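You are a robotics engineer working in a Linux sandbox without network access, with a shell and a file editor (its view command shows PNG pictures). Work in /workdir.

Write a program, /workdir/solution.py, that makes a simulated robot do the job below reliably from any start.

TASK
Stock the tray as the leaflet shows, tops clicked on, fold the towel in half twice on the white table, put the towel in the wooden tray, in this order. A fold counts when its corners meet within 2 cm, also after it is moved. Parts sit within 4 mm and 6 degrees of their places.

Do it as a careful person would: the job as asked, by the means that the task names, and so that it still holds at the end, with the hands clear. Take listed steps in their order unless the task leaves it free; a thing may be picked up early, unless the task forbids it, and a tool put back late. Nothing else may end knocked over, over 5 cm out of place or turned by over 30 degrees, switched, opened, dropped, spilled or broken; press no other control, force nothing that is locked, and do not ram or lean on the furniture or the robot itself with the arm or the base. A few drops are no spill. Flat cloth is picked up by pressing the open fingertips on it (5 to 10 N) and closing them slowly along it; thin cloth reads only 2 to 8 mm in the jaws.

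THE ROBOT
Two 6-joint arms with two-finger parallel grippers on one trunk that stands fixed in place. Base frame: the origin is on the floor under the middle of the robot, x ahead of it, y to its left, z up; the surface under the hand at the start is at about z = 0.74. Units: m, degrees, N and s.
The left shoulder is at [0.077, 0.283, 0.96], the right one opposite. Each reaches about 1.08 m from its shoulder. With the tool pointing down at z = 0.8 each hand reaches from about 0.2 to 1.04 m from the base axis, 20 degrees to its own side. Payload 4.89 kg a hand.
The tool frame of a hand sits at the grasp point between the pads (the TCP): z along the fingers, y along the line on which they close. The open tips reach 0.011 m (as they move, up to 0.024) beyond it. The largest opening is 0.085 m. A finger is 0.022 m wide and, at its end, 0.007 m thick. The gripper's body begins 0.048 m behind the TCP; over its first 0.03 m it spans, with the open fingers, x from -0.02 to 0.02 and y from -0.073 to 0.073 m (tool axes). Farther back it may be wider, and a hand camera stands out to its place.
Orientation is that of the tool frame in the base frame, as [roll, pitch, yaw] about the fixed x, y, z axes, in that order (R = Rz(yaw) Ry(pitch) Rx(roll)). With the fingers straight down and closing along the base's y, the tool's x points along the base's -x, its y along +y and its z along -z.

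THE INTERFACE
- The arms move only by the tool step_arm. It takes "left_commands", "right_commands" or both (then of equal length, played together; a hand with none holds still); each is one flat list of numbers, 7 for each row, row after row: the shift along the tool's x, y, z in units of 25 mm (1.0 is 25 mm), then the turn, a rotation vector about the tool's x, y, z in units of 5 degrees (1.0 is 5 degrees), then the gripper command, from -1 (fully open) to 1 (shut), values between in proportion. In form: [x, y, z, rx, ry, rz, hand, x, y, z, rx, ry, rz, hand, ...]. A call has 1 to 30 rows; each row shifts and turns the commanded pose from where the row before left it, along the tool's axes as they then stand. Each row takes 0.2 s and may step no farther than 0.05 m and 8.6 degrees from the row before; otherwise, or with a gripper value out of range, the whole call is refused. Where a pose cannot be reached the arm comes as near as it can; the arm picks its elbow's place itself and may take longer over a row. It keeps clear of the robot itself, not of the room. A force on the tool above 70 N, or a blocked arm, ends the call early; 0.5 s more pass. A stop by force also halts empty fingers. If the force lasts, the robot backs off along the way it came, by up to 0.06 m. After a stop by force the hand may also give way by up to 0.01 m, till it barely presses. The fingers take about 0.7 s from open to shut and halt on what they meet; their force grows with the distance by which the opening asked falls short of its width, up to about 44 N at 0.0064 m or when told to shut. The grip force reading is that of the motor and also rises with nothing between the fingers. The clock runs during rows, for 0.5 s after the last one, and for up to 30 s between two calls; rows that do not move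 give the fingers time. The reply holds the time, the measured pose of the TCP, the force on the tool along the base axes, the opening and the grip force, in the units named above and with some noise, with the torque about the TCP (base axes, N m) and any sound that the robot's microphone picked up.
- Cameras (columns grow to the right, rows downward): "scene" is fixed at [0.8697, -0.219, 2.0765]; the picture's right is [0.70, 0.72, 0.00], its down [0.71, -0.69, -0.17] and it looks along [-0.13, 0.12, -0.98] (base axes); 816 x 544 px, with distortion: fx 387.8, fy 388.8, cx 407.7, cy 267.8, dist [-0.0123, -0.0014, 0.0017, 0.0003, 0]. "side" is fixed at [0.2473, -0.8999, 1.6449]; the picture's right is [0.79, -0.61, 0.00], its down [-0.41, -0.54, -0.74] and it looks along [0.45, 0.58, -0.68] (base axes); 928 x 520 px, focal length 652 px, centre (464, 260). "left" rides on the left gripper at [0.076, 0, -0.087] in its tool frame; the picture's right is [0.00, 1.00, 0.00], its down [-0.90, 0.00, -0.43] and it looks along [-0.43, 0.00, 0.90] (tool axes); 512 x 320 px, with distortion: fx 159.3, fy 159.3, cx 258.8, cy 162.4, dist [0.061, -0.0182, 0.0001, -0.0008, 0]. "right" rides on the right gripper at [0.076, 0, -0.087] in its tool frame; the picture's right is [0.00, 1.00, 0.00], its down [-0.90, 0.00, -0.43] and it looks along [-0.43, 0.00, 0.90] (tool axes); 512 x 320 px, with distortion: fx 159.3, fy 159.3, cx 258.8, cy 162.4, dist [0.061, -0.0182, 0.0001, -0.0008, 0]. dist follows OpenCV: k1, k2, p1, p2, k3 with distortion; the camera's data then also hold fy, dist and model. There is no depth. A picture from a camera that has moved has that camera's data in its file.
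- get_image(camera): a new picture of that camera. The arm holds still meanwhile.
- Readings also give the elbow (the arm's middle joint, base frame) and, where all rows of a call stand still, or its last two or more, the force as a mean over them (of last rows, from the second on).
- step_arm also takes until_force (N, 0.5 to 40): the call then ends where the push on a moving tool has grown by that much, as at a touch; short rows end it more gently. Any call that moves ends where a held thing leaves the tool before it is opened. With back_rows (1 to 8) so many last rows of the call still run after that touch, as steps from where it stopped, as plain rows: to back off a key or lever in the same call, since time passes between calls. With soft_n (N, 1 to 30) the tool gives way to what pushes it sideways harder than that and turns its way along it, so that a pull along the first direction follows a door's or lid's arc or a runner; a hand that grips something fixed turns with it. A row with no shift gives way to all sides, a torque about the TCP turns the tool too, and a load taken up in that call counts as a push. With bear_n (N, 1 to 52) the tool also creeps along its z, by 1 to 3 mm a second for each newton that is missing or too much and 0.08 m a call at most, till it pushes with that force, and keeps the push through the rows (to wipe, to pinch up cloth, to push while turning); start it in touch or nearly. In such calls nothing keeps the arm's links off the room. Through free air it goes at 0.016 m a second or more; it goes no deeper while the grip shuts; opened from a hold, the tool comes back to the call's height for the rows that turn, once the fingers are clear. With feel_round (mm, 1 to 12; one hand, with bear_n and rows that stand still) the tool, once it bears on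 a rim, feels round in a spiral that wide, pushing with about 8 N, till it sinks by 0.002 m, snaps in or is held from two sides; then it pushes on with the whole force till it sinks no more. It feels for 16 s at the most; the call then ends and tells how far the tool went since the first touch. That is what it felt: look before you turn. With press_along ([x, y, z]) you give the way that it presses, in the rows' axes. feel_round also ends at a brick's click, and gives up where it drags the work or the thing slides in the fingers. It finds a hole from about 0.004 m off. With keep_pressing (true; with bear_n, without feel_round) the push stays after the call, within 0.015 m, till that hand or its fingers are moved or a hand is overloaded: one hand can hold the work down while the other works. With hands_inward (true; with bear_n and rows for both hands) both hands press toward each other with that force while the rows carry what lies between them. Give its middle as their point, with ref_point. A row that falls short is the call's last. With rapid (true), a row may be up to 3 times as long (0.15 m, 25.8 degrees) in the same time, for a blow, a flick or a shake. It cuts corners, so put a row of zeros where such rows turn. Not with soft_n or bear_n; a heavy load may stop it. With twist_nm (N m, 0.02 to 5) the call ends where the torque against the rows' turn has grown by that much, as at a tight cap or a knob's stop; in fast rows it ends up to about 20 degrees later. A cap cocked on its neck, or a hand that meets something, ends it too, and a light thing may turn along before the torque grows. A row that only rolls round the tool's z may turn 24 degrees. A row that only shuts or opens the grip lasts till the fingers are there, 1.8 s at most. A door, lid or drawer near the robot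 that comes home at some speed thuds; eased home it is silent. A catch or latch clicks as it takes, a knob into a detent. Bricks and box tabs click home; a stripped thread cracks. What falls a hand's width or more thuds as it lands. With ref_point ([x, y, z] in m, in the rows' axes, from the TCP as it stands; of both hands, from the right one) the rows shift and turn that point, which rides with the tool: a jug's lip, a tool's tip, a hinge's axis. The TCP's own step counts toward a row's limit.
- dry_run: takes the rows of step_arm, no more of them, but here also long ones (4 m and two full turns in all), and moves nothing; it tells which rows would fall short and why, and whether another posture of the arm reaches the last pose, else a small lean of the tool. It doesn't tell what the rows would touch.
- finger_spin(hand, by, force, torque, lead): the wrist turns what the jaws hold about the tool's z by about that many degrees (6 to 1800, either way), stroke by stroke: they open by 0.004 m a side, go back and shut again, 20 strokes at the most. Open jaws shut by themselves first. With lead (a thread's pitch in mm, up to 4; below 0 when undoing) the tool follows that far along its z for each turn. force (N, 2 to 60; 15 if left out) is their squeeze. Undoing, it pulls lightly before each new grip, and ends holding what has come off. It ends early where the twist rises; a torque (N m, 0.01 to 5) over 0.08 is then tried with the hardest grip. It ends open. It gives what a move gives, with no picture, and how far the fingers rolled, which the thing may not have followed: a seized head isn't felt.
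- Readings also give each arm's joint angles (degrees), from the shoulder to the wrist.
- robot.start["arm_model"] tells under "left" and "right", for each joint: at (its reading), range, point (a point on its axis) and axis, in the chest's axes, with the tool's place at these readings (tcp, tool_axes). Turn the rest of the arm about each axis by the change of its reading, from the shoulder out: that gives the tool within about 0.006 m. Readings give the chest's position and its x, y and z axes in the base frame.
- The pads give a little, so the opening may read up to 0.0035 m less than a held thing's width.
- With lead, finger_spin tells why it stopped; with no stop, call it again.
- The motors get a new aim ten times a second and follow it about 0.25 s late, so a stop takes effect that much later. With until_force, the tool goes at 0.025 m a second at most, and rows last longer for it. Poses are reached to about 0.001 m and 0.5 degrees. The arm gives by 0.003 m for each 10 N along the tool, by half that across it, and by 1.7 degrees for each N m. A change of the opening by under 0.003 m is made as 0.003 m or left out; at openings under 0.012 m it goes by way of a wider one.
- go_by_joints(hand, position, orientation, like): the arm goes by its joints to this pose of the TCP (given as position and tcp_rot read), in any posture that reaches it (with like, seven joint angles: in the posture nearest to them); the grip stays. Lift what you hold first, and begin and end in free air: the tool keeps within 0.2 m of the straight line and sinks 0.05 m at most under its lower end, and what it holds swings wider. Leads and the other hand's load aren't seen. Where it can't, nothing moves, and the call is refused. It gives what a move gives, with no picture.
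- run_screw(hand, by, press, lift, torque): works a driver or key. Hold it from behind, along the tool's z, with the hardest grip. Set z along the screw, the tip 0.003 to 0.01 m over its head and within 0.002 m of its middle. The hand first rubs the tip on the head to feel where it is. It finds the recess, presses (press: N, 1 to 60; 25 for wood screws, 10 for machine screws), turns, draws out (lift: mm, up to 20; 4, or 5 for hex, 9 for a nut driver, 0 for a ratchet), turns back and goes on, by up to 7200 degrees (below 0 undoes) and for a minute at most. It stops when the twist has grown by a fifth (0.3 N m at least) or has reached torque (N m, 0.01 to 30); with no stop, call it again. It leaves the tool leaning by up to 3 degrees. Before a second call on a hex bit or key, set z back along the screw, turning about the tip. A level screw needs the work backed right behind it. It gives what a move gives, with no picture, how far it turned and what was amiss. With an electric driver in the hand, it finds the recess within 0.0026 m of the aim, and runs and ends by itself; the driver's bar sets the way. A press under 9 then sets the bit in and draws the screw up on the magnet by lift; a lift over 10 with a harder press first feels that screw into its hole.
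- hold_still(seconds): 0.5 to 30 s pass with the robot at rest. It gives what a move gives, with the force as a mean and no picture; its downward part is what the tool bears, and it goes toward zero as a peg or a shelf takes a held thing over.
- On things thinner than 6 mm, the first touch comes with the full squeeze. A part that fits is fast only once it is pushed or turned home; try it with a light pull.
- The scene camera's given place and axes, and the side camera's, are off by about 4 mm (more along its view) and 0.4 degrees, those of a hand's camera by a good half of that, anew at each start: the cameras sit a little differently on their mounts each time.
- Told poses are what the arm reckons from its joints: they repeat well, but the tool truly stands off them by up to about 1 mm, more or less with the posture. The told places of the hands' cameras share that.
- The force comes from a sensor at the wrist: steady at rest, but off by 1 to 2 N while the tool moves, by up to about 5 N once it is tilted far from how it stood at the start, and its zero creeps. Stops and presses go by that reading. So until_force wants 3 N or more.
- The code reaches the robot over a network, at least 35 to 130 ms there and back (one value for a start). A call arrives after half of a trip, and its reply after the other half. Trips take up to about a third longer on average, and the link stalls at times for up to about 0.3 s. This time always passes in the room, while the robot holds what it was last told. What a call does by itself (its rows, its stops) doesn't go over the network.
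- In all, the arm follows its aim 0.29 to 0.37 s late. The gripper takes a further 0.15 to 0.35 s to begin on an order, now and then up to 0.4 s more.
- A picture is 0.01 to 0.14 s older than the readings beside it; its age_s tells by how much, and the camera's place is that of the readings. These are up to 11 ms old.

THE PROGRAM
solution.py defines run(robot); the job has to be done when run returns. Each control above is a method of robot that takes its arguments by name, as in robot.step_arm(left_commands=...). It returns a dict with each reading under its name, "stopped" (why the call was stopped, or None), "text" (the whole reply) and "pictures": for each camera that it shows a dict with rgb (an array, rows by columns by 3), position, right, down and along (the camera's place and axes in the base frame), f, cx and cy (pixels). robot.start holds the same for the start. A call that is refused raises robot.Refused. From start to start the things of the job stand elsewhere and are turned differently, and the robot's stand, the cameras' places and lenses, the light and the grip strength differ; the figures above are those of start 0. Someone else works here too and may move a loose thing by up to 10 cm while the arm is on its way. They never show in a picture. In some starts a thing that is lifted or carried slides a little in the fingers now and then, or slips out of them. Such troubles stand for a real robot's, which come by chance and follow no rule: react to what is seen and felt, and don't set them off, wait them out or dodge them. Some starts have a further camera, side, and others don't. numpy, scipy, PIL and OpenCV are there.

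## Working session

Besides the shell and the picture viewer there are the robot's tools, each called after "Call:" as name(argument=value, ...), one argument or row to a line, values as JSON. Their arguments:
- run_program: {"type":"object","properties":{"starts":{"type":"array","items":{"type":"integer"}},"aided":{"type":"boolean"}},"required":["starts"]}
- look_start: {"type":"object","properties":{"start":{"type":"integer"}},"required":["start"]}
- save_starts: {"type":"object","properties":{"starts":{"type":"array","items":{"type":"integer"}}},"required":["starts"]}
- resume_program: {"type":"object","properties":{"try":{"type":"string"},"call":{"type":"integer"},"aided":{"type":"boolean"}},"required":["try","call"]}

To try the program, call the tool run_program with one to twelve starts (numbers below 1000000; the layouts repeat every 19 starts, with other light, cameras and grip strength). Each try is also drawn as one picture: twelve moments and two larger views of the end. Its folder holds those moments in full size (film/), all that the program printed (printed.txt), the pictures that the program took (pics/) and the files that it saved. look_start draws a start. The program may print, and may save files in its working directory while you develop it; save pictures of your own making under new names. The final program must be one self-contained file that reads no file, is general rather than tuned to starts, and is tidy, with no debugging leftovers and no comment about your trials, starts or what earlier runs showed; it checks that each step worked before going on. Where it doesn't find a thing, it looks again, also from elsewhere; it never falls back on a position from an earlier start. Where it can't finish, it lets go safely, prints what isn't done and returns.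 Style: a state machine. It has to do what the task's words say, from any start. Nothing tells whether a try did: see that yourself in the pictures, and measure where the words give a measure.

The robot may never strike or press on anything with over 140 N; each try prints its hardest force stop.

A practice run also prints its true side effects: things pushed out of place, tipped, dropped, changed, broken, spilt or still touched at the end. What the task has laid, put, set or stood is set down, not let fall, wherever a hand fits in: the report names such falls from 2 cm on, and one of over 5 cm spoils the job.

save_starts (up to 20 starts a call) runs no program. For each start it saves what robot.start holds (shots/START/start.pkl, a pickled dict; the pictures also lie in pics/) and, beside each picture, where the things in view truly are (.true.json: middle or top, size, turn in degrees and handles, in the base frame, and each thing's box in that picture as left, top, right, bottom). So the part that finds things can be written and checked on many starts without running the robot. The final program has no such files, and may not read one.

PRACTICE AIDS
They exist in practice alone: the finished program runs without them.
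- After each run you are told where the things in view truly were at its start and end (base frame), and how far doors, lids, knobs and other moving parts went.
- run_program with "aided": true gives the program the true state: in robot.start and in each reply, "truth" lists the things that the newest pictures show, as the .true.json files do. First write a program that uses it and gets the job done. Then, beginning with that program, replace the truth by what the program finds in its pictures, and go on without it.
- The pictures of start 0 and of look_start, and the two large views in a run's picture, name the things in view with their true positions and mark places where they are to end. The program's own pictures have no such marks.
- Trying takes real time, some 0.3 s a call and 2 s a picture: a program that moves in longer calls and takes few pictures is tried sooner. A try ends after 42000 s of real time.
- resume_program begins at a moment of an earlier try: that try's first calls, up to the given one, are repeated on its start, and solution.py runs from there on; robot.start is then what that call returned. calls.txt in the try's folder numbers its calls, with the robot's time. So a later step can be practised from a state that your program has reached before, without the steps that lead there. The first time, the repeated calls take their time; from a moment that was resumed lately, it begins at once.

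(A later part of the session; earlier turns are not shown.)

```bash
cd /workdir && cat dev/src/e_worker.py
```

```text
# ---------------------------------------------------------------- looking, going, taking and setting down

ORIGIN = np.zeros(3), np.eye(3)


class Worker:
    def __init__(self, robot):
        self.rig, self.room = Rig(robot), None
        self.mount = {camera: np.zeros(6) for camera in ("left", "right", "scene", "side")}
        self.held, self.taken = dict.fromkeys(HANDS), {}

    def view(self, camera):
        view = View(self.rig.picture(camera), self.mount[camera])
        for hand in HANDS:
            pose, spheres = self.rig.pose(hand), hand_spheres(min(self.rig.width(hand), OPEN))
            view.hide(carried(spheres[:-5] if hand == camera else spheres, pose) + [0, 0, 0, 0.002])
            if hand != camera:
                view.hide(arm_spheres(hand, pose) + [0, 0, 0, 0.008])
        return view

    def bulk(self, hand, opening=0.0):
        """The spheres of a hand and of what it holds, in tool axes."""
        spheres = hand_spheres(min(max(self.rig.width(hand), opening), OPEN))
        return spheres if self.held[hand] is None else np.vstack([spheres, self.held[hand].spheres()])

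    def travel(self, opening=None, **goals):
        """Takes the named hands to their poses over whatever is in the way; an idle hand makes room first."""
        ways = {hand: self.room.way(hand, self.rig.pose(hand), goal, self.bulk(hand, opening or 0.0)) for hand, goal in goals.items()}
        for hand, way in ways.items():
            idle, there = OTHER[hand], whole_arm(OTHER[hand], self.rig.pose(OTHER[hand]))
            if idle not in goals and goals[hand] is not PARKED[hand] and effort(self.rig.pose(idle), PARKED[idle]) > 0.5 \
                    and min(between(whole_arm(hand, pose), there) for pose in sweep(way, 12)) < 0.1:
                self.travel(**{idle: PARKED[idle]})
        openings = {}
        for hand in ways if opening else ():
            if opening > self.rig.opening[hand] and ways[hand][0][0][2] > self.rig.pose(hand)[0][2] + 0.01:
                self.rig.go(hand, ways[hand].pop(0))
            openings[hand] = opening
        stopped = self.rig.move(ways, 0.7 if any(self.held[hand] for hand in goals) else 1.0, openings, rest=1)
        if stopped or any(np.linalg.norm(self.rig.pose(hand)[0] - goal[0]) > 0.012 for hand, goal in goals.items()):
            raise Trouble(f"a hand did not get where it should ({stopped})")

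    def safe(self, hand, p, R=None):
        """The pose at p, raised till it is well clear of everything."""
        for rise in np.arange(0, 0.2, 0.02):
            pose = leaning(hand, p + rise * UP, 0) if R is None else (p + rise * UP, R)
            if self.room.clearance(hand, [pose], hand_spheres(OPEN)) > 0.025:
                return pose
        return PARKED[hand]

    def examine(self, hand, part, like, opening=OPEN):
        """Looks at a part from close above and corrects its pose. Returns whether it is there."""
        for _ in range(3):
            self.travel(opening, **{hand: self.room.lookout(hand, part.point(0.012 if part.name == "pourer" else part.kind.widest), like, opening)})
            view = self.view(hand)
            if part.name == "pourer":
                chart = Chart(part.point(0.006) - 0.045, part.point(0.006) + 0.045, 0.001)
                plug = chart.peaks(likeness("pourer", chart, view)[0] * chart.near(part.point(0.006), 0.025))[0][1]
                seen = fit_part([view], "pourer", resting("pourer", plug), 0.0024)
            else:
                seen = fit_part([view], part.name, [(at(foot, part.foot[2]), axes) for foot, axes in resting(part.name, part.foot)], 0.02)
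            if seen.score < part.kind.sure:
                return False
            off = apart(seen.foot, part.foot)
            part.foot, part.axes, part.score = seen.foot, seen.axes, seen.score
            if off < 0.015:
                break
        return True

    def lower(self, hand, pose, beyond=0.004):
        """Goes down to a pose, slowly at the end, till something bears. Returns how far above the pose that was."""
        if not self.rig.go(hand, raised(pose, 0.004), pace=0.1, until_force=5):
            self.rig.go(hand, raised(pose, -beyond), pace=0.03, until_force=4)
        return self.rig.pose(hand)[0][2] - pose[0][2]

    def take(self, hand, part, pose, opening, width):
        """Takes the part with the hand at this pose."""
        self.travel(opening, **{hand: raised(pose, part.posts()[:, 3].max() + 0.04 - pose[0][2])})
        if self.rig.go(hand, pose, pace=0.1, until_force=6, rest=1):
            self.rig.shift(hand, 0.05 * UP)
            raise Trouble(f"the fingers met something on the way to the {part.name}")
        self.rig.grip(hand, 0.0)
        if not width - 0.0055 < self.rig.width(hand) < width + 0.003:
            self.rig.grip(hand, opening)
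            raise Trouble(f"the {part.name} is not in the jaws")
        held = part.moved(self.rig.pose(hand), self.rig.pose(hand)).moved(self.rig.pose(hand), ORIGIN)
        axis = held.axes[:, 2] * [1, 0, 1]
        self.held[hand] = Part(part.name, held.foot * [1, 0, 1], frame(axis) @ turn(UP, bearing(frame(axis).T @ held.axes[:, 0])))
        self.taken[hand] = self.rig.pose(hand)
        self.room.loose.remove(part)
        self.in_hand(hand)

    def let_go(self, hand, by=0.016):
        """Opens the hand a little and returns the part as it then stands."""
        part = self.held[hand].moved(ORIGIN, self.rig.pose(hand))
        self.rig.grip(hand, self.rig.width(hand) + by, rows=2)
        self.held[hand] = None
        return part

    def in_hand(self, hand):
        """The held part, in tool axes, as the hand's camera sees it."""
        pose, view = self.rig.pose(hand), self.view(hand)
        part, across = self.held[hand].moved(ORIGIN, pose), pose[1][:, 1]
        for reach, spread in ((0.012, 12), (0.002, 3), (0.0007, 1)):
            turns = [turn(across, a) for a in np.linspace(-spread, spread, 7)]
            shifts = square(reach, reach / (10 if reach > 0.01 else 4)) @ pose[1][:, [0, 2, 1]].T
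            part = best_pose([view], part.name, [(pose[0] + T @ (part.foot - pose[0]), T @ part.axes) for T in turns], shifts)
        seen = part.moved(pose, ORIGIN)
        seen.score = part.score
        return seen
```

```bash
cd /workdir && cat dev/src/f_stock.py dev/src/z_main.py
```

```text
# ---------------------------------------------------------------- stocking the tray

STEPS = [("oil", 0), ("vinegar", 1), ("pourer", 0), ("pourer", 1), ("salt", 2), ("pepper", 3), ("top", 2), ("top", 3)]
BEARERS = ["oil", "vinegar", "salt", "pepper"]
SEAT = {"pourer": 0.09, "top": 0.051}
SURVEY = [(-0.2, 0.46), (-0.02, 0.46), (0.13, 0.42), (0.13, 0.22), (-0.02, 0.2), (-0.2, 0.2), (-0.17, -0.08)]


class Stocker(Worker):
    """The states that stock the tray. Each state is a method that returns the next one."""

    def __init__(self, robot):
        super().__init__(robot)
        self.steps, self.part, self.wrong = list(STEPS), None, []

    def overview(self):
        self.rig.move({hand: [PARKED[hand]] for hand in HANDS}, openings=dict.fromkeys(HANDS, OPEN))
        for camera in ["scene", "scene"] + ["side"] * ("side" in self.rig.robot.start["pictures"]):
            view = self.view(camera)
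            clear, table = find_table(view)
            found = [find_block(view, table, TRAY, range(-30, 31, 3)), find_block(view, table, HOLDER, range(-90, 90, 10)),
                     find_leaflet(view, table)]
            if clear > 0.3 and min(score for score, _ in found) > 0.4:
                self.room = Room(table, *(place for _, place in found))
                return self.calibrate
        raise Trouble("the table, the tray, the holder or the leaflet is not to be seen")

    def calibrate(self):
        """Finds the tray exactly, and with it how each camera sits on its mount."""
        room, scene = self.room, self.view("scene")
        wells = (room.well(1, 0) + room.well(2, 0)) / 2
        rights = [self.safe("right", wells + offset, tool(yaw, pitch)) for offset, yaw, pitch in (
            ([-0.02, 0, 0.89], 0, 0), ([-0.05, 0, 0.88], 0, 35), ([-0.04, 0.02, 0.9], -80, 0), ([-0.04, -0.02, 0.9], 80, 0))]
        views = {hand: [] for hand in HANDS}
        for k, offset in enumerate(SURVEY):
            goals = {"left": self.safe("left", at(room.table + offset, 0.96)), "right": rights[k] if k < 4 else PARKED["right"]}
            self.travel(OPEN, **goals)
            for hand in HANDS[:2 if k < 4 else 1]:
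                views[hand].append(self.view(hand))
        first, shifts = views["right"][0], square(0.03, 0.0015)
        room.tray[:2] += shifts[first.agreement(tray_outline(room.tray, first), shifts).argmax(), :2]
        x, share = fit_outline(views["right"], tray_outline, np.r_[room.tray, np.zeros(6)], np.r_[0.01, 0.01, 2, MOUNT_SPREAD],
                               (7, 5, 3, 2, 2), mounted=True)
        if share < 0.6:
            raise Trouble("the tray's wells are not clearly seen")
        room.table, room.tray, self.mount["right"] = room.table + x[:2] - room.tray[:2], x[:3], x[3:]
        x, _ = fit_outline(views["left"], lambda x, view: joined(table_outline(x), tray_outline(room.tray, view)),
                           np.r_[room.table, np.zeros(6)], np.r_[0.01, 0.01, MOUNT_SPREAD], (9, 6, 4, 2.5, 2), mounted=True)
        room.table, self.mount["left"] = x[:2], x[2:]
        self.mount["scene"], _ = fit_outline([scene], lambda x, view: joined(table_outline(room.table), tray_outline(room.tray, view)),
                                             np.zeros(6), 2 * MOUNT_SPREAD, (7, 5, 3, 2), mounted=True)
        room.holder, room.leaflet = find_block(scene, room.table, HOLDER, range(-90, 90, 5))[1], find_leaflet(scene, room.table)[1]
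        return self.inventory(views["left"] + views["right"][:1])

    def survey(self):
        """Looks over the whole table anew."""
        views = []
        for k, offset in enumerate(SURVEY):
            self.travel(OPEN, left=self.safe("left", at(self.room.table + offset, 0.96)))
            views.append(self.view("left"))
        return self.inventory(views)

    def inventory(self, views):
        """Lists the towel and the parts that are still to be stocked; a doubtful one gets a close look."""
        room = self.room
        chart = Chart(room.table - TABLE / 2, room.table + TABLE / 2, 0.002)
        free = room.fixed_gap(chart.points(TABLE_Z + 0.01).reshape(-1, 3)).reshape(chart.xy.shape[:2]) > 0.002
        cloth = towel_mask(chart, views, TABLE_Z + 0.02)
        depth = cv2.distanceTransform(np.uint8(cloth), cv2.DIST_L2, 3)[::8, ::8] * chart.step
        room.towel = np.c_[chart.xy[::8, ::8][depth > 0], np.full(np.count_nonzero(depth), 0.012), TABLE_Z + np.minimum(0.035 + depth[depth > 0], 0.07)]
        room.loose, spare = [], {}
        for name in KINDS:
            allowed = free.copy()
            for part in room.loose:
                allowed &= ~chart.near(part.middle(), 0.033 if name != "pourer" else 0.027)
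            spare[name] = candidates(name, chart, views, allowed) if any(step[0] == name for step in self.steps) else []
            room.loose += [spare[name].pop(0) for step in self.steps if step[0] == name and spare[name]]
        doubtful = [part for part in room.loose if part.score < part.kind.sure + 0.08]
        while doubtful:
            part = doubtful.pop(0)
            if not self.examine("left", part, self.rig.pose("left")[1]):
                room.loose.remove(part)
                room.loose += spare[part.name][:1]
                doubtful += spare[part.name][:1]
                del spare[part.name][:1]
        return self.choose

    def choose(self):
        if not self.steps:
            return self.stocked
        found = [part for part in self.room.loose if part.name == self.steps[0][0]]
        if not found:
            raise Trouble(f"no {self.steps[0][0]} is to be seen")
        self.part = min(found, key=lambda part: part.foot[1])
        return self.pick if self.part.foot[1] < self.room.table[1] + 0.2 and self.final_grasp(self.part) else self.fetch

    def plain_grasp(self, hand, part, pitches, like):
        """A grasp across the part's widest place, with as little lean as may be."""
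        kind, lying = part.kind, not part.upright
        yaws = bearing(part.axes[:, 2]) + np.array([0, 180]) if lying else np.arange(0, 360, 15)
        point = part.point(0.0165) if lying else part.foot
        poses = [(abs(pitch), pinching(point, TABLE_Z + kind.tips, yaw, pitch, kind.width)) for yaw in yaws for pitch in pitches]
        return self.room.grasp(hand, part, [(cost + 0.1 * angle_between(pose[1], like), pose) for cost, pose in poses], kind.width + 0.018)

    def final_grasp(self, part):
        """The grasp with which the right hand can fit the part; None if there is none."""
        if part.upright:
            return self.plain_grasp("right", part, [0], tool(70))
        return self.room.grasp("right", part, [(0, pinching(part.point(0.035), TABLE_Z + 0.0015, bearing(part.axes[:, 2]), -45, 0.006))], 0.024)

    def seize(self, hand, plan, opening, width):
        """Looks at the chosen part once more and takes it by the grasp that plan gives."""
        part = self.part
        pose = plan(part)
        if not self.examine(hand, part, tool(azimuth(hand, part.foot)) if pose is None else pose[1], max(opening, 0.06)):
            raise Trouble(f"the {part.name} is not where it was")
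        pose = plan(part)
        if pose is None:
            raise Trouble(f"the {hand} hand has no room to take the {part.name}")
        self.take(hand, part, pose, opening, width)

    def fetch(self):
        """The left hand takes a part that the right one can't."""
        like, width = tool(azimuth("left", self.part.foot)), self.part.kind.width
        self.seize("left", lambda part: self.plain_grasp("left", part, (0, 12, -12, 25, -25, 38, 50), like), width + 0.018, width)
        return self.hand_over

    def hand_over(self):
        self.part = self.set_down("left")
        return self.pick

    def set_down(self, hand):
        """Sets the held part down in a free place, turned as the right hand needs it, and returns it."""
        room, (p, R) = self.room, self.taken[hand]
        part = self.held[hand].moved(ORIGIN, (p, R))
        spots = Chart(room.table + [-0.28, -0.13], room.table + [-0.04, 0.3], 0.02).points(TABLE_Z + 0.012).reshape(-1, 3)
        free = np.minimum(room.fixed_gap(spots), post_gap(spots, np.vstack([room.towel] + [q.posts() for q in room.loose])))
        for spot in spots[np.argsort(0.1 * spots[:, 1] + 0.05 * spots[:, 0] - np.minimum(free, 0.08))][:40]:
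            for T in (turn(UP, a) for a in sorted(range(-165, 181, 15), key=abs)):
                pose = at(spot, 0) + T @ (p - at(part.middle(), 0)), T @ R
                there = part.moved((p, R), pose)
                if room.clearance(hand, [raised(pose, 0.012), raised(pose, 0.12)], hand_spheres(part.kind.width + 0.016)) > 0.012 \
                        and (there.upright or abs(bearing(there.axes[:, 2])) < 80) and self.final_grasp(there):
                    self.travel(**{hand: raised(pose, 0.02)})
                    self.in_hand(hand)
                    self.lower(hand, pose)
                    there = self.let_go(hand)
                    there.foot[2] = part.foot[2]
                    room.loose.append(there)
                    return there
        raise Trouble("no free place to set a part down")

    def recover(self):
        """Frees the hands before the table is looked over again."""
        for hand in HANDS:
            if self.held[hand] and self.rig.width(hand) > 0.003:
                self.set_down(hand)
            self.held[hand] = None
        return self.survey

    def pick(self):
        width = self.part.kind.width if self.part.upright else 0.007
        self.seize("right", self.final_grasp, width + 0.018, width)
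        return self.fit

    def fitting(self, foot):
        """The right hand's pose that stands the held part on this point."""
        held = self.held["right"]
        pitch = np.degrees(np.arctan2(-held.axes[0, 2], -held.axes[2, 2]))
        R = tool(self.room.tray[2] + (0 if abs(pitch) > 25 else 90), pitch)
        return foot - R @ held.foot, R

    def fit(self):
        """Puts the held part in its well or on its bearer."""
        rig, room, (name, well) = self.rig, self.room, self.steps[0]
        foot = room.placed[BEARERS[well]].point(SEAT[name]) if name in SEAT else room.well(well)
        hover = {"pourer": 0.03, "top": 0.028}.get(name, 0.036)
        self.travel(right=raised(self.fitting(foot), hover))
        self.in_hand("right")
        pose = self.fitting(foot)
        rig.go("right", raised(pose, hover - 0.012), pace=0.2, rest=1)
        self.lower("right", pose)
        if name in SEAT:
            clicks = rig.clicks
            for force in (20, 35, 50):
                rig.press("right", force, 2.4)
                rig.shift("right", 0 * UP)
                if rig.clicks > clicks:
                    break
        part = self.let_go("right")
        room.placed[name + str(well) if name in SEAT else name] = Part(name, foot, np.eye(3))
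        return self.check

    def check(self):
        name, well = self.steps[0]
        if name != "pourer":
            self.examine("right", self.room.placed[name + str(well) if name in SEAT else name], tool(90), 0.06)
        self.steps.pop(0)
        return self.choose

    def stocked(self):
        self.travel(OPEN, **PARKED)


class Job(Stocker):
    def run(self):
        state, troubles = self.overview, 0
        while state:
            try:
                state = state()
            except Trouble as trouble:
                print(trouble)
                troubles += 1
                state = self.recover if troubles < 5 else None


def run(robot):
    Job(robot).run()
```

```bash
cd /workdir && for f in dev/src/g_cloth.py dev/hooks.py dev/build.py dev/x_base.py dev/x_lib.py dev/x_t2.py dev/t_corner.py dev/ld.py dev/pv.py dev/top.py dev/crop.py; do echo "#### $f"; cat $f; done
```

```text
#### dev/src/g_cloth.py


# ---------------------------------------------------------------- seeing the towel

LONG, SHORT, CHECK = 0.44, 0.293, 0.0493


def redness(colours):
    """0 off the towel's stripes, about 0.5 on them and 1 where they cross."""
    return tints(colours)["towel"] * np.interp((colours[..., 0] - colours[..., 1]) / (colours[..., :2].sum(-1) + 0.03), [0.04, 0.17, 0.55], [0, 0.5, 1])


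def largest(mask, link):
    """The largest patch of a mask, its pieces linked over the kernel link."""
    count, labels, stats, _ = cv2.connectedComponentsWithStats(cv2.dilate(np.uint8(mask), link))
    return mask & (labels == 1 + stats[1:, cv2.CC_STAT_AREA].argmax()) if count > 1 else mask


@dataclass
class Corner:
    """A corner of lying cloth. axes: the ways out over its two edges; phases: how far inside them a stripe runs."""
    point: np.ndarray
    axes: np.ndarray
    phases: np.ndarray
    neat: float

    def upper(self, phases):
        """Where the corner of the uppermost layer lies, if its stripes run that far inside its edges."""
        return self.point - ((self.phases - phases + 0.012) % CHECK - 0.012) @ self.axes


class Cloth:
    """The towel as it lies, charted from some views."""

    def __init__(self, chart, views, z):
        def measure(view):
            colours, seen = chart.draw(view, z)
            return redness(colours), seen * np.exp(-(np.linalg.norm(chart.xy - view.position[:2], axis=-1) / 0.12) ** 2) * 1e6

        self.chart, self.z, self.red = chart, z, np.float32(blend(chart, views, measure))
        self.mask = largest(cv2.morphologyEx(np.uint8(self.red > 0.22), cv2.MORPH_OPEN, chart.disc(0.002)) > 0, chart.disc(0.004))
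        self.points = chart.xy[self.mask]
        if len(self.points) * chart.step ** 2 < 0.004:
            raise Trouble("the towel is not to be seen")

    def corner(self, outward):
        """The corner that stands out farthest that way; the stripes' ends tell where its edges run."""
        chart, outward = self.chart, unit(outward[:2])
        near = self.mask & chart.near(self.points[(self.points @ outward).argmax()], 0.09)
        smooth = cv2.GaussianBlur(self.red, (0, 0), 0.002 / chart.step)
        gx, gy = (g[near] for g in np.gradient(smooth))
        angle = np.degrees(np.angle(np.sum((gx + 1j * gy) ** 4 / (gx ** 2 + gy ** 2 + 1e-6)))) / 4
        axes = sorted((heading(angle + a)[:2] for a in (0, 90, 180, 270)), key=lambda a: -a @ outward)[:2]
        axes = np.array(sorted(axes, key=lambda a: -abs(a[0])))
        uv = chart.xy[near] @ axes.T
        edges = uv.max(axis=0)
        for k in (0, 1, 0):
            edges[k] = np.sort(uv[uv[:, 1 - k] > edges[1 - k] - 0.06, k])[-8:].mean()
        inside = edges - chart.xy @ axes.T
        waves = [np.sum((self.red * np.exp(2j * np.pi * inside[..., k] / CHECK))[(inside[..., k] > 0.015) & (inside[..., k] < 0.015 + CHECK)
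                                                                              & (inside[..., 1 - k] > 0.015) & (inside[..., 1 - k] < 0.06)]) for k in (0, 1)]
        phases = np.angle(waves) / (2 * np.pi) * CHECK % CHECK
        stripes = ramp(np.abs((inside - phases + CHECK / 2) % CHECK - CHECK / 2), 0.01, 0.006).mean(-1)
        patch = ((inside > 0) & (inside < 0.06)).all(-1)
        neat = np.corrcoef(stripes[patch], self.red[patch])[0, 1]
        return Corner(at(edges @ axes, self.z), np.c_[axes, [0, 0]], phases, neat)
#### dev/hooks.py


# ======== development hooks
import time as _time, pickle as _pickle, functools as _ft, os as _os, traceback as _tb
_LOG = open('log.txt', 'w'); _T0 = _time.time(); _J = []; _N = [0]
def log(*a):
    print(f'[{_time.time()-_T0:.0f}|{_J[0].rig.reply["time"] if _J else 0:.0f}|c{_N[0]}]', *a, file=_LOG, flush=True)
def _mm(v): return np.round(np.array(v) * 1000, 1).tolist()
class _Robot:
    def __init__(s, r): s.r = r; s.start = r.start; s.truth = r.start.get('truth'); s.n = 0
    def __getattr__(s, k):
        f = getattr(s.r, k)
        def g(**kw):
            r = f(**kw); _N[0] += 1
            if k == 'get_image':
                s.truth = r.get('truth'); s.n += 1
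                return r
            extra = [l[:170] for l in r['text'].split('\n') if not l.startswith(('left_', 'right_', 'chest', 'time')) and 'joints allow' not in l and 'as was asked' not in l]
            opts = {a: b for a, b in kw.items() if 'commands' not in a and a != 'press_along'}
            hs = [h for h in HANDS if h + '_commands' in kw] or HANDS
            log('   ', k, len(kw.get(hs[0] + '_commands', [])) // 7, opts or '', *[f"{h[0].upper()} {_mm(r[h+'_position'])} F{r[h+'_contact_force']} w{r[h+'_width']*1000:.1f}" for h in hs], extra or '')
            return r
        return g
    Refused = property(lambda s: s.r.Refused)
def _wrap(cls, name, after=None):
    f = getattr(cls, name)
    @_ft.wraps(f)
    def g(self, *a, **k):
        if after is None: log('STATE', name, getattr(self, 'steps', [])[:1])
        try: r = f(self, *a, **k)
        except Trouble as t:
            log('TROUBLE in', name, t); raise
        if after: after(self, r, *a, **k)
        return r
    setattr(cls, name, g)
_TN = {'oil': 'oil cruet', 'vinegar': 'vinegar cruet', 'salt': 'salt shaker', 'pepper': 'pepper shaker', 'top': 'shaker top', 'pourer': 'pourer'}
def _err(self, part):
    T = [t for t in (self.rig.robot.truth or []) if t['name'] == _TN[part.name] and 'centre' in t]
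    if not T: return ''
    c = part.point(part.kind.shape.height / 2); t = min(T, key=lambda t: np.linalg.norm(c - t['centre']))
    return f"err {_mm(c - t['centre'])} tilt {t['tilt']}"
def _save_view(self, v, camera):
    k = self.rig.robot.n
    st = dict(v.__dict__); st['rgb'] = v.rgb.astype(np.uint8); st['free'] = v.free > 0; del st['slopes']
    st.update(camera=camera, poses={h: self.rig.pose(h) for h in HANDS}, widths={h: self.rig.width(h) for h in HANDS}, truth=self.rig.robot.truth)
    _os.makedirs('views', exist_ok=True); _pickle.dump(st, open(f'views/{k:03d}.pkl', 'wb')); log('    view', k, camera)
_wrap(Worker, 'view', _save_view)
_wrap(Worker, 'examine', lambda s, r, hand, part, *a, **k: log('  examine', hand, part.name, r, _mm(part.foot), f'dir {bearing(part.axes[:,2]):.0f} score {part.score:.2f}', _err(s, part)))
_wrap(Worker, 'in_hand', lambda s, r, hand: log('  in_hand', r.name, 'd', _mm(r.foot - s.held[hand].foot), f'tilt {np.degrees(np.arcsin(np.cross(s.held[hand].axes[:,2], r.axes[:,2])[1])):.1f} score {r.score:.2f}', 'held', _err(s, s.held[hand].moved(ORIGIN, s.rig.pose(hand))), 'seen', _err(s, r.moved(ORIGIN, s.rig.pose(hand)))))
_wrap(Worker, 'lower', lambda s, r, *a, **k: log('  lower', _mm(r)))
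_wrap(Stocker, 'inventory', lambda s, r, views: log('  inventory', [(p.name, _mm(p.foot[:2]), round(float(p.score), 2)) for p in s.room.loose], 'tray', np.round(s.room.tray, 4), 'table', np.round(s.room.table, 4), {k: _mm(m) for k, m in s.mount.items()}))
for _n in STATES: _wrap(Job, _n)
def _dump(job, name):
    room = dict(job.room.__dict__); room['loose'] = [p.__dict__ for p in room['loose']]; room['placed'] = {k: p.__dict__ for k, p in room['placed'].items()}
    _pickle.dump(dict(room=room, mount=job.mount, steps=job.steps, opening=job.rig.opening), open(name, 'wb'))
def _load(job, name):
    d = _pickle.load(open(name, 'rb')); job.room = Room(None, None, None, None); job.room.__dict__.update(d['room'])
    job.room.loose = [Part(**p) for p in job.room.loose]; job.room.placed = {k: Part(**p) for k, p in job.room.placed.items()}
    job.mount, job.steps, job.rig.opening = d['mount'], d['steps'], d['opening']
_choose = Job.choose
def _choose2(self):
    _dump(self, f'state_{_N[0]}.pkl'); return _choose(self)
_choose2.__name__ = 'choose'; Job.choose = _choose2
def run(robot):
    job = Job(_Robot(robot)); _J.append(job)
    try: job.run()
    except Exception:
        log(_tb.format_exc()); print(_tb.format_exc()[-300:])
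#### dev/build.py
import glob,sys,re
src=''.join(open(f).read() for f in sorted(glob.glob('/workdir/dev/src/*.py')))
open('/workdir/dev/core.py','w').write(src)
if 'final' not in sys.argv:
    states=sorted(set(re.findall(r'(?:return|else|=) self\.(\w+)(?=\n| if |,)',src))&set(re.findall(r'def (\w+)\(self\):',src)))
    src+=f'\nSTATES={states}\n'+open('/workdir/dev/hooks.py').read()
    for f in sys.argv[1:]: src+=open(f).read()
    print(states)
open('/workdir/solution.py','w').write(src)
#### dev/x_base.py


# ======== dev: towel experiments
START = int(_os.getcwd().split('start')[-1].split('_')[0]) if 'start' in _os.getcwd() else 0
def towel_truth(job):
    for t in job.rig.robot.truth or []:
        if t['name'] == 'towel': return t
def corners(job, tag='', cam='scene'):
    if cam: job.view(cam)
    t = towel_truth(job)
    if t is None: log('  corners', tag, 'not in view'); return None
    c = np.array(t['own_corners']); log('  corners', tag, np.round(c * 1000).astype(int).tolist(), 'open', t.get('lies_open')); return c
_play = Rig.play
def _play2(self, paths, openings=None, **options):
    job = _J[0]
    if job.room is not None and not job.steps:
        n = len(next(iter(paths.values()))); P = {h: paths.get(h, [self.pose(h)] * n) for h in HANDS}
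        d = min(between(whole_arm('left', a), whole_arm('right', b)) for a, b in zip(P['left'], P['right']))
        for h in paths:
            bad = sum(posture(h, p, 4) is None for p in P[h])
            s = np.vstack([np.vstack([arm_spheres(h, p), carried(hand_spheres(0.04)[18:], p)]) for p in P[h]])
            g = job.room.gap(s, towel=False)
            if bad or g < 0.012 or d < 0.02: log(f'    WARN {h} unreachable {bad} gap {g:.3f} arms {d:.3f}')
    return _play(self, paths, openings, **options)
Rig.play = _play2
#### dev/x_lib.py

LONG, SHORT = 0.436, 0.293
X, Y = np.eye(3)[:2]
class Exp(Job):
    def spot(self, dx, dy, z): return at(self.room.table + [dx, dy], z)
    def holds(self, hand): return self.rig.width(hand) > 0.0007
    def both(self, *stages, **o): return self.rig.move({h: [s[h] for s in stages] for h in stages[0]}, **o)
    def overlook(self, tag, dy=0.14, spread=0.13, dx=-0.2):
        self.rig.move({h: [raised(self.rig.pose(h), max(0, 0.86 - self.rig.pose(h)[0][2])), leaning(h, self.spot(dx, dy + spread * SIDE[h], 0.96), 0)] for h in HANDS}, rest=1)
        self.view('left'); return corners(self, tag, 'right')
    def tips(self, point, R, opening=0.0):
        return point - R[:, 2] * tip_reach(opening) + (0.011 * abs(R[2, 0]) + opening / 2 * abs(R[2, 1])) * UP, R
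    def pinch(self, hand, outer, inward, opening, R, force=7, rows=6):
        rig, inward = self.rig, unit(at(inward, 0))
        p = self.tips(at(outer, TABLE_Z) + inward * opening / 2, R, opening)[0]
        now = rig.pose(hand)
        rig.go(hand, raised(now, max(0, 0.81 - now[0][2])), (p + 0.05 * UP, R), (p + 0.012 * UP, R), opening=opening, rest=1)
        rig.go(hand, (p - 0.006 * UP, R), pace=0.06, until_force=4)
        p = rig.pose(hand)[0]
        rig.play({hand: [(p, R)] * 2 + sweep([(p, R), (p + inward * opening / 2, R)], rows) + [(p + inward * opening / 2, R)] * 2},
                 {hand: np.r_[opening, opening, np.linspace(opening, 0, rows + 1)[1:], 0, 0]}, bear_n=force, press_along=(-R[2]).tolist())
        log('  pinch', hand, _mm(rig.width(hand)), 'at', _mm(rig.pose(hand)[0]))
        return self.holds(hand)
    def tip(self, hand):
        p, R = self.rig.pose(hand); return p + R[:, 2] * tip_reach(0)
def begin(robot, state):
    job = Exp(_Robot(robot)); _J.append(job); _load(job, state)
    job.rig.opening = {h: job.rig.width(h) if job.rig.width(h) > 0.012 else 0.0 for h in HANDS}
    return job
def run(robot):
    try: main(robot)
    except Exception:
        log(_tb.format_exc()); print(_tb.format_exc()[-300:])

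def facing(side, alpha, beta, flip):
    """Fingers forward and down by beta, swung inward by alpha, closing in the x-z plane."""
    b = np.array([np.cos(np.radians(beta)), 0, -np.sin(np.radians(beta))]); n = np.array([-b[2], 0, b[0]])
    z = np.cos(np.radians(alpha)) * b - side * np.sin(np.radians(alpha)) * Y; y = flip * n
    return np.c_[np.cross(y, z), y, z]
def lower_finger(point, R, opening):
    n = R[:, 1] * np.sign(R[2, 1])
    return point + n * opening / 2 - R[:, 2] * tip_reach(opening), R
def edge_x(job): return job.room.table[0] - 0.35
def scoop(job, Rs, ys, w=0.075, stop=None):
    rig, xe = job.rig, edge_x(job)
    def st(dx, z, o=w): return {h: lower_finger(np.array([xe + dx - 0.011 * abs(R[0, 0]), ys[h], z]), R, o) for h, R in Rs.items()}
    job.both({h: raised(rig.pose(h), max(0, 0.82 - rig.pose(h)[0][2])) for h in Rs}, st(-0.06, 0.79), openings=dict.fromkeys(Rs, w), rest=1)
    for h in Rs: job.view(h)
    job.both(st(-0.05, 0.712), st(-0.012, 0.712), pace=0.25, rest=1)
    for h in Rs: job.view(h)
    job.both(st(-0.006, 0.748), pace=0.15)
    for h in Rs: job.view(h)
    ws = np.linspace(w, 0, 7)[1:]
    rig.play({h: [st(-0.006, 0.748, o)[h] for o in ws] + [st(-0.006, 0.748, 0)[h]] * 2 for h in Rs}, {h: np.r_[ws, 0, 0] for h in Rs})
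    out = {}
    for h in Rs:
        c = corners(job, 'scooped', h); p, R = rig.pose(h); d = (c - job.tip(h)) @ R; k = np.argsort(np.linalg.norm(d, axis=1))
        log('  scoop', h, _mm(rig.width(h)), 'corners from tip', _mm(d[k[:2]])); out[h] = d[k[0]]
    return out
def let_slide(job, hands, w=0.03):
    rig = job.rig; P = {h: (job.tip(h), rig.pose(h)[1]) for h in hands}; ws = np.linspace(0, w, 4)[1:]
    rig.play({h: [lower_finger(*P[h], 0)] + [lower_finger(*P[h], o) for o in ws] for h in hands}, {h: np.r_[ws, w] for h in hands})
    for h in hands: job.view(h)
    job.both({h: (rig.pose(h)[0] - 0.045 * X, P[h][1]) for h in hands}, pace=0.25)
def tipped(point, R): return np.array(point) - R[:, 2] * tip_reach(0), R
def slide(job, starts, ends, force=4):
    rig = job.rig; R = tool(0)
    job.both({h: tipped(at(p, 0.80), R) for h, p in starts.items()}, {h: tipped(at(p, 0.748), R) for h, p in starts.items()}, openings=dict.fromkeys(starts, 0.0), rest=1)
    rig.play({h: [rig.pose(h)] * 4 for h in starts}, bear_n=force, keep_pressing=False)
    job.both({h: (at(p, rig.pose(h)[0][2]), R) for h, p in ends.items()}, pace=0.2, bear_n=force)
    job.both({h: raised(rig.pose(h), 0.06) for h in starts})
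#### dev/x_t2.py
def main(robot):
    job = begin(robot, '/workdir/runs/008_start1/state_63.pkl'); rig = job.rig; xe = edge_x(job); ym = job.room.table[1] + 0.09
    c = corners(job, 'begin')
    near = {'right': c[1], 'left': c[2]}
    starts = {h: near[h] + 0.05 * X - 0.03 * SIDE[h] * Y for h in HANDS}
    slide(job, starts, {h: np.array([xe + 0.05 - (0.03 if h == 'right' else 0.04), starts[h][1] - 0.085]) for h in HANDS})
    c = job.overlook('slid', 0.09, dx=-0.27)
    near = {'right': c[1], 'left': c[2]}; alpha = {'right': 0, 'left': -15}; flip = {'right': 1, 'left': -1}
    F = lambda h, beta: facing(SIDE[h], alpha[h], beta, flip[h])
    d = scoop(job, {h: F(h, 50) for h in HANDS}, {h: near[h][1] - 0.014 * SIDE[h] for h in HANDS})
    if not all(job.holds(h) for h in HANDS): return
    ys = {h: job.tip(h)[1] for h in HANDS}; deep = {h: -d[h][2] for h in HANDS}; hang = SHORT - np.mean(list(deep.values()))
    st = lambda dx, z, beta: {h: tipped([xe + dx, ys[h], TABLE_Z + z], F(h, beta)) for h in HANDS}
    job.both(st(0.0, 0.1, 70), st(0.02, hang + 0.04, 90), st(-0.05, hang + 0.04, 90), pace=0.5, rest=2)
    corners(job, 'hanging')
    job.both(st(-0.05, hang - 0.09, 90), st(0.06, hang - 0.13, 95), st(hang - 0.09, 0.04, 100), st(hang - 0.036, 0.012, 100), pace=0.3, rest=1)
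    corners(job, 'laid')
    job.both(st(hang - 0.07, 0.07, 95), st(0.115, 0.11, 85), st(0.03, 0.06, 60), pace=0.35, rest=1)
    job.view('left'); c = corners(job, 'over', 'right')
    low = {'right': c[0], 'left': c[3]}
    goal = {h: np.array([low[h][0] + deep[h], low[h][1] - 0.014 * SIDE[h], TABLE_Z + 0.012]) for h in HANDS}
    job.both({h: tipped(goal[h], F(h, 50)) for h in HANDS}, pace=0.25, rest=1)
    corners(job, 'landed', 'left')
    let_slide(job, HANDS)
    c = job.overlook('fold 1', 0.09, dx=-0.27)
    rig.go('right', PARKED['right'])
    h = 'left'; y1 = min(c[2][1], c[3][1]) - 0.014; y2 = (c[0][1] + c[1][1]) / 2 + 0.014
    R0 = facing(1, 15, 50, -1)
    d = scoop(job, {h: R0}, {h: y1})[h]
    if not job.holds(h): return
    r, mid, path = (y1 - y2) / 2, (y1 + y2) / 2, []
    for t in np.linspace(0, 180, 13)[1:]:
        R = turn(X, t) @ facing(1, 15, 50 * np.cos(np.radians(t)), -1); s = np.sin(np.radians(t))
        path.append(tipped([xe - 0.006, mid + r * np.cos(np.radians(t)), TABLE_Z + 0.008 + 0.012 * t / 180 + 0.85 * r * s], R))
    rig.go(h, *path[:6], pace=0.5); corners(job, 'page up'); job.view(h)
    rig.go(h, *path[6:10], pace=0.5); corners(job, 'page over'); job.view(h)
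    rig.go(h, *path[10:], pace=0.4, rest=1); corners(job, 'page down')
    let_slide(job, [h])
    job.overlook('fold 2', 0.0, dx=-0.27); job.view('scene')
#### dev/t_corner.py
import sys; sys.path.insert(0,'/workdir/dev')
from ld import *
def test(run,ks,dirs,z=.743):
    vs=[view(run,k) for k in ks]; t=[t for v in vs for t in (v.truth or []) if t['name']=='towel']; c=np.array(t[0]['own_corners'])
    m=(c.min(0)+c.max(0))[:2]/2; size=np.ptp(c,axis=0)[:2]/2+.25; ch=Chart(m-size,m+size,.001)
    t0=time.time(); cl=Cloth(ch,vs,z)
    for d in dirs:
        k=cl.corner(np.array(d,float)); e=k.point-c; o=np.argsort(np.linalg.norm(e[:,:2],axis=1))
        print(run,ks,d,'err',[(int(i),np.round(e[i]*1000).astype(int).tolist()) for i in o if np.linalg.norm(e[i,:2])<.04],'ang %.0f'%bearing(k.axes[0]),'ph',np.round(k.phases*1000,1),'neat %.2f'%k.neat,'t %.1f'%(time.time()-t0))
if __name__=='__main__':
    N=[(-1,1),(-1,-1)]; F=[(1,1),(1,-1)]
    test('008_start1',(33,34),N+F); test('008_start1',(35,),N+F); test('009_start1',(11,12),N+F); test('010_start1',(2,3),N+F); test('010_start1',(19,20),N); test('010_start1',(31,32),N,.747)
    test('010_start1',(14,),N[:1]);test('010_start1',(15,),N[1:])
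    test('008_start1',(29,),[(-1,0),(0,1)]); test('008_start0',(32,),[(-1,0),(0,-1)]); test('008_start11',(32,),[(0,1)]); test('008_start12',(52,),[(-1,0)]);test('008_start11',(36,37),[(-1,0),(0,1),(0,-1)])
#### dev/ld.py
import sys,pickle,glob,time; sys.path.insert(0,'/workdir/dev')
from core import *
import core
def state(f):
    d=pickle.load(open(f,'rb')); room=Room(None,None,None,None); room.__dict__.update(d['room']); room.loose=[Part(**p) for p in room.loose]; room.placed={k:Part(**p) for k,p in room.placed.items()}
    class J(Job):
        def __init__(s): s.room=room; s.mount=d['mount']; s.steps=d['steps']
    return J()
def states(run): return sorted(glob.glob(f'/workdir/runs/{run}/state_*.pkl'),key=lambda f:int(f.split('_')[-1][:-4]))
def view(run,k):
    d=pickle.load(open(f'/workdir/runs/{run}/views/{int(k):03d}.pkl','rb')); v=View.__new__(View); v.__dict__.update(d)
    v.rgb=v.rgb.astype(np.float32); v.free=v.free.astype(np.float32); v.slopes=slopes(v.rgb); return v
#### dev/pv.py
"""pv.py run:viewnumber ... -> view/out.png montage of stored views"""
import sys,pickle,cv2,numpy as np
def get(run,k): return pickle.load(open(f'/workdir/runs/{run}/views/{int(k):03d}.pkl','rb'))
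def mont(ims,labels,cols,scale=1,out='/workdir/view/out.png'):
    h=max(i.shape[0] for i in ims); w=max(i.shape[1] for i in ims); rows=(len(ims)+cols-1)//cols
    M=np.zeros((rows*h,cols*w,3),np.uint8)
    for n,(i,l) in enumerate(zip(ims,labels)):
        i=np.ascontiguousarray(i).copy(); cv2.putText(i,str(l),(3,14),0,0.5,(0,255,255),1); r,c=divmod(n,cols); M[r*h:r*h+i.shape[0],c*w:c*w+i.shape[1]]=i
    if scale!=1: M=cv2.resize(M,None,fx=scale,fy=scale,interpolation=cv2.INTER_CUBIC if scale>1 else cv2.INTER_AREA)
    cv2.imwrite(out,M[...,::-1])
if __name__=='__main__':
    cols=int(sys.argv[1]); ims=[];ls=[]
    for a in sys.argv[2:]:
        run,ks=a.split(':')
        for k in ks.split(','):
            v=get(run,k); im=v['rgb']; ims.append(im[:230] if v['camera'] in('left','right') else cv2.resize(im,(512,int(512*im.shape[0]/im.shape[1])))); ls.append(f'{run[4:]} {k} {v["camera"]}')
    mont(ims,ls,cols)
#### dev/top.py
"""top.py cols run:k+k,k ... -> rectified top views (x up, y left) round the towel"""
import sys; sys.path.insert(0,'/workdir/dev')
from ld import *
import pv,os
def top(run,ks,z=0.743,step=0.001,size=(.42,.6)):
    vs=[view(run,k) for k in ks.split('+')]; t=[t for v in vs for t in (v.truth or []) if t['name']=='towel']
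    c=np.array(t[0]['own_corners']); m=(c.min(0)+c.max(0))[:2]/2; size=np.maximum(np.ptp(c,axis=0)[:2]+.1,.3)
    ch=Chart(m-size/2,m+size/2,step); tot=0;W=1e-9
    for v in vs:
        col,seen=ch.draw(v,z); w=(seen+1e-4)*(col.sum(2)>0)*np.exp(-(np.linalg.norm(ch.xy-v.position[:2],axis=-1)/.07)**2/4); tot=tot+col*w[...,None]; W=W+w[...,None]
    im=np.ascontiguousarray(np.uint8(np.clip(tot/W*200,0,255))[::-1,::-1])
    for i,p in enumerate(c):
        q=((p[:2]-ch.low)/step); q=(int(im.shape[1]-1-q[1]),int(im.shape[0]-1-q[0])); cv2.circle(im,q,3,(0,160,0),1); cv2.putText(im,str(i),(q[0]+4,q[1]+(i-1)*6),0,.4,(0,160,0),1)
    return im
if __name__=='__main__':
    ims=[];ls=[]
    for a in sys.argv[2:]:
        run,ks=a.split(':')
        for k in ks.split(','): ims.append(top(run,k,step=float(os.environ.get('STEP',.001)))); ls.append(f'{run} {k}')
    pv.mont(ims,ls,int(sys.argv[1]))
#### dev/crop.py
"""crop.py cols size run:k,k ... -> view/out.png ; crops round the towel's true corners"""
import sys; sys.path.insert(0,'/workdir/dev')
from pv import *
import ld
cols=int(sys.argv[1]); S=int(sys.argv[2]); ims=[];ls=[]
for a in sys.argv[3:]:
    run,ks=a.split(':')
    for k in ks.split(','):
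        v=ld.view(run,k); im=v.rgb.astype(np.uint8); t=[t for t in (v.truth or []) if t['name']=='towel']
        px=None
        if t:
            px=v.project(np.array(t[0]['own_corners'])); q=np.clip(px,0,[im.shape[1],im.shape[0]]); (l,tp),(r,b)=q.min(0),q.max(0); cx,cy=(l+r)/2,(tp+b)/2; h=max(r-l,b-tp,120)/2*1.25
        else: cx,cy,h=im.shape[1]/2,im.shape[0]/2,im.shape[1]/2
        M=np.array([[S/2/h,0,S/2-cx*S/2/h],[0,S/2/h,S/2-cy*S/2/h]]); o=cv2.warpAffine(im,M,(S,S),flags=cv2.INTER_CUBIC)
        if px is not None:
            for i,p in enumerate(px@M[:,:2].T+M[:,2]): cv2.circle(o,tuple(int(x) for x in p),3,(0,255,0),1); cv2.putText(o,str(i),(int(p[0])+4,int(p[1])),0,.4,(0,255,0),1)
        ims.append(o); ls.append(f'{run[4:]} {k} {v.camera}')
mont(ims,ls,cols)
```

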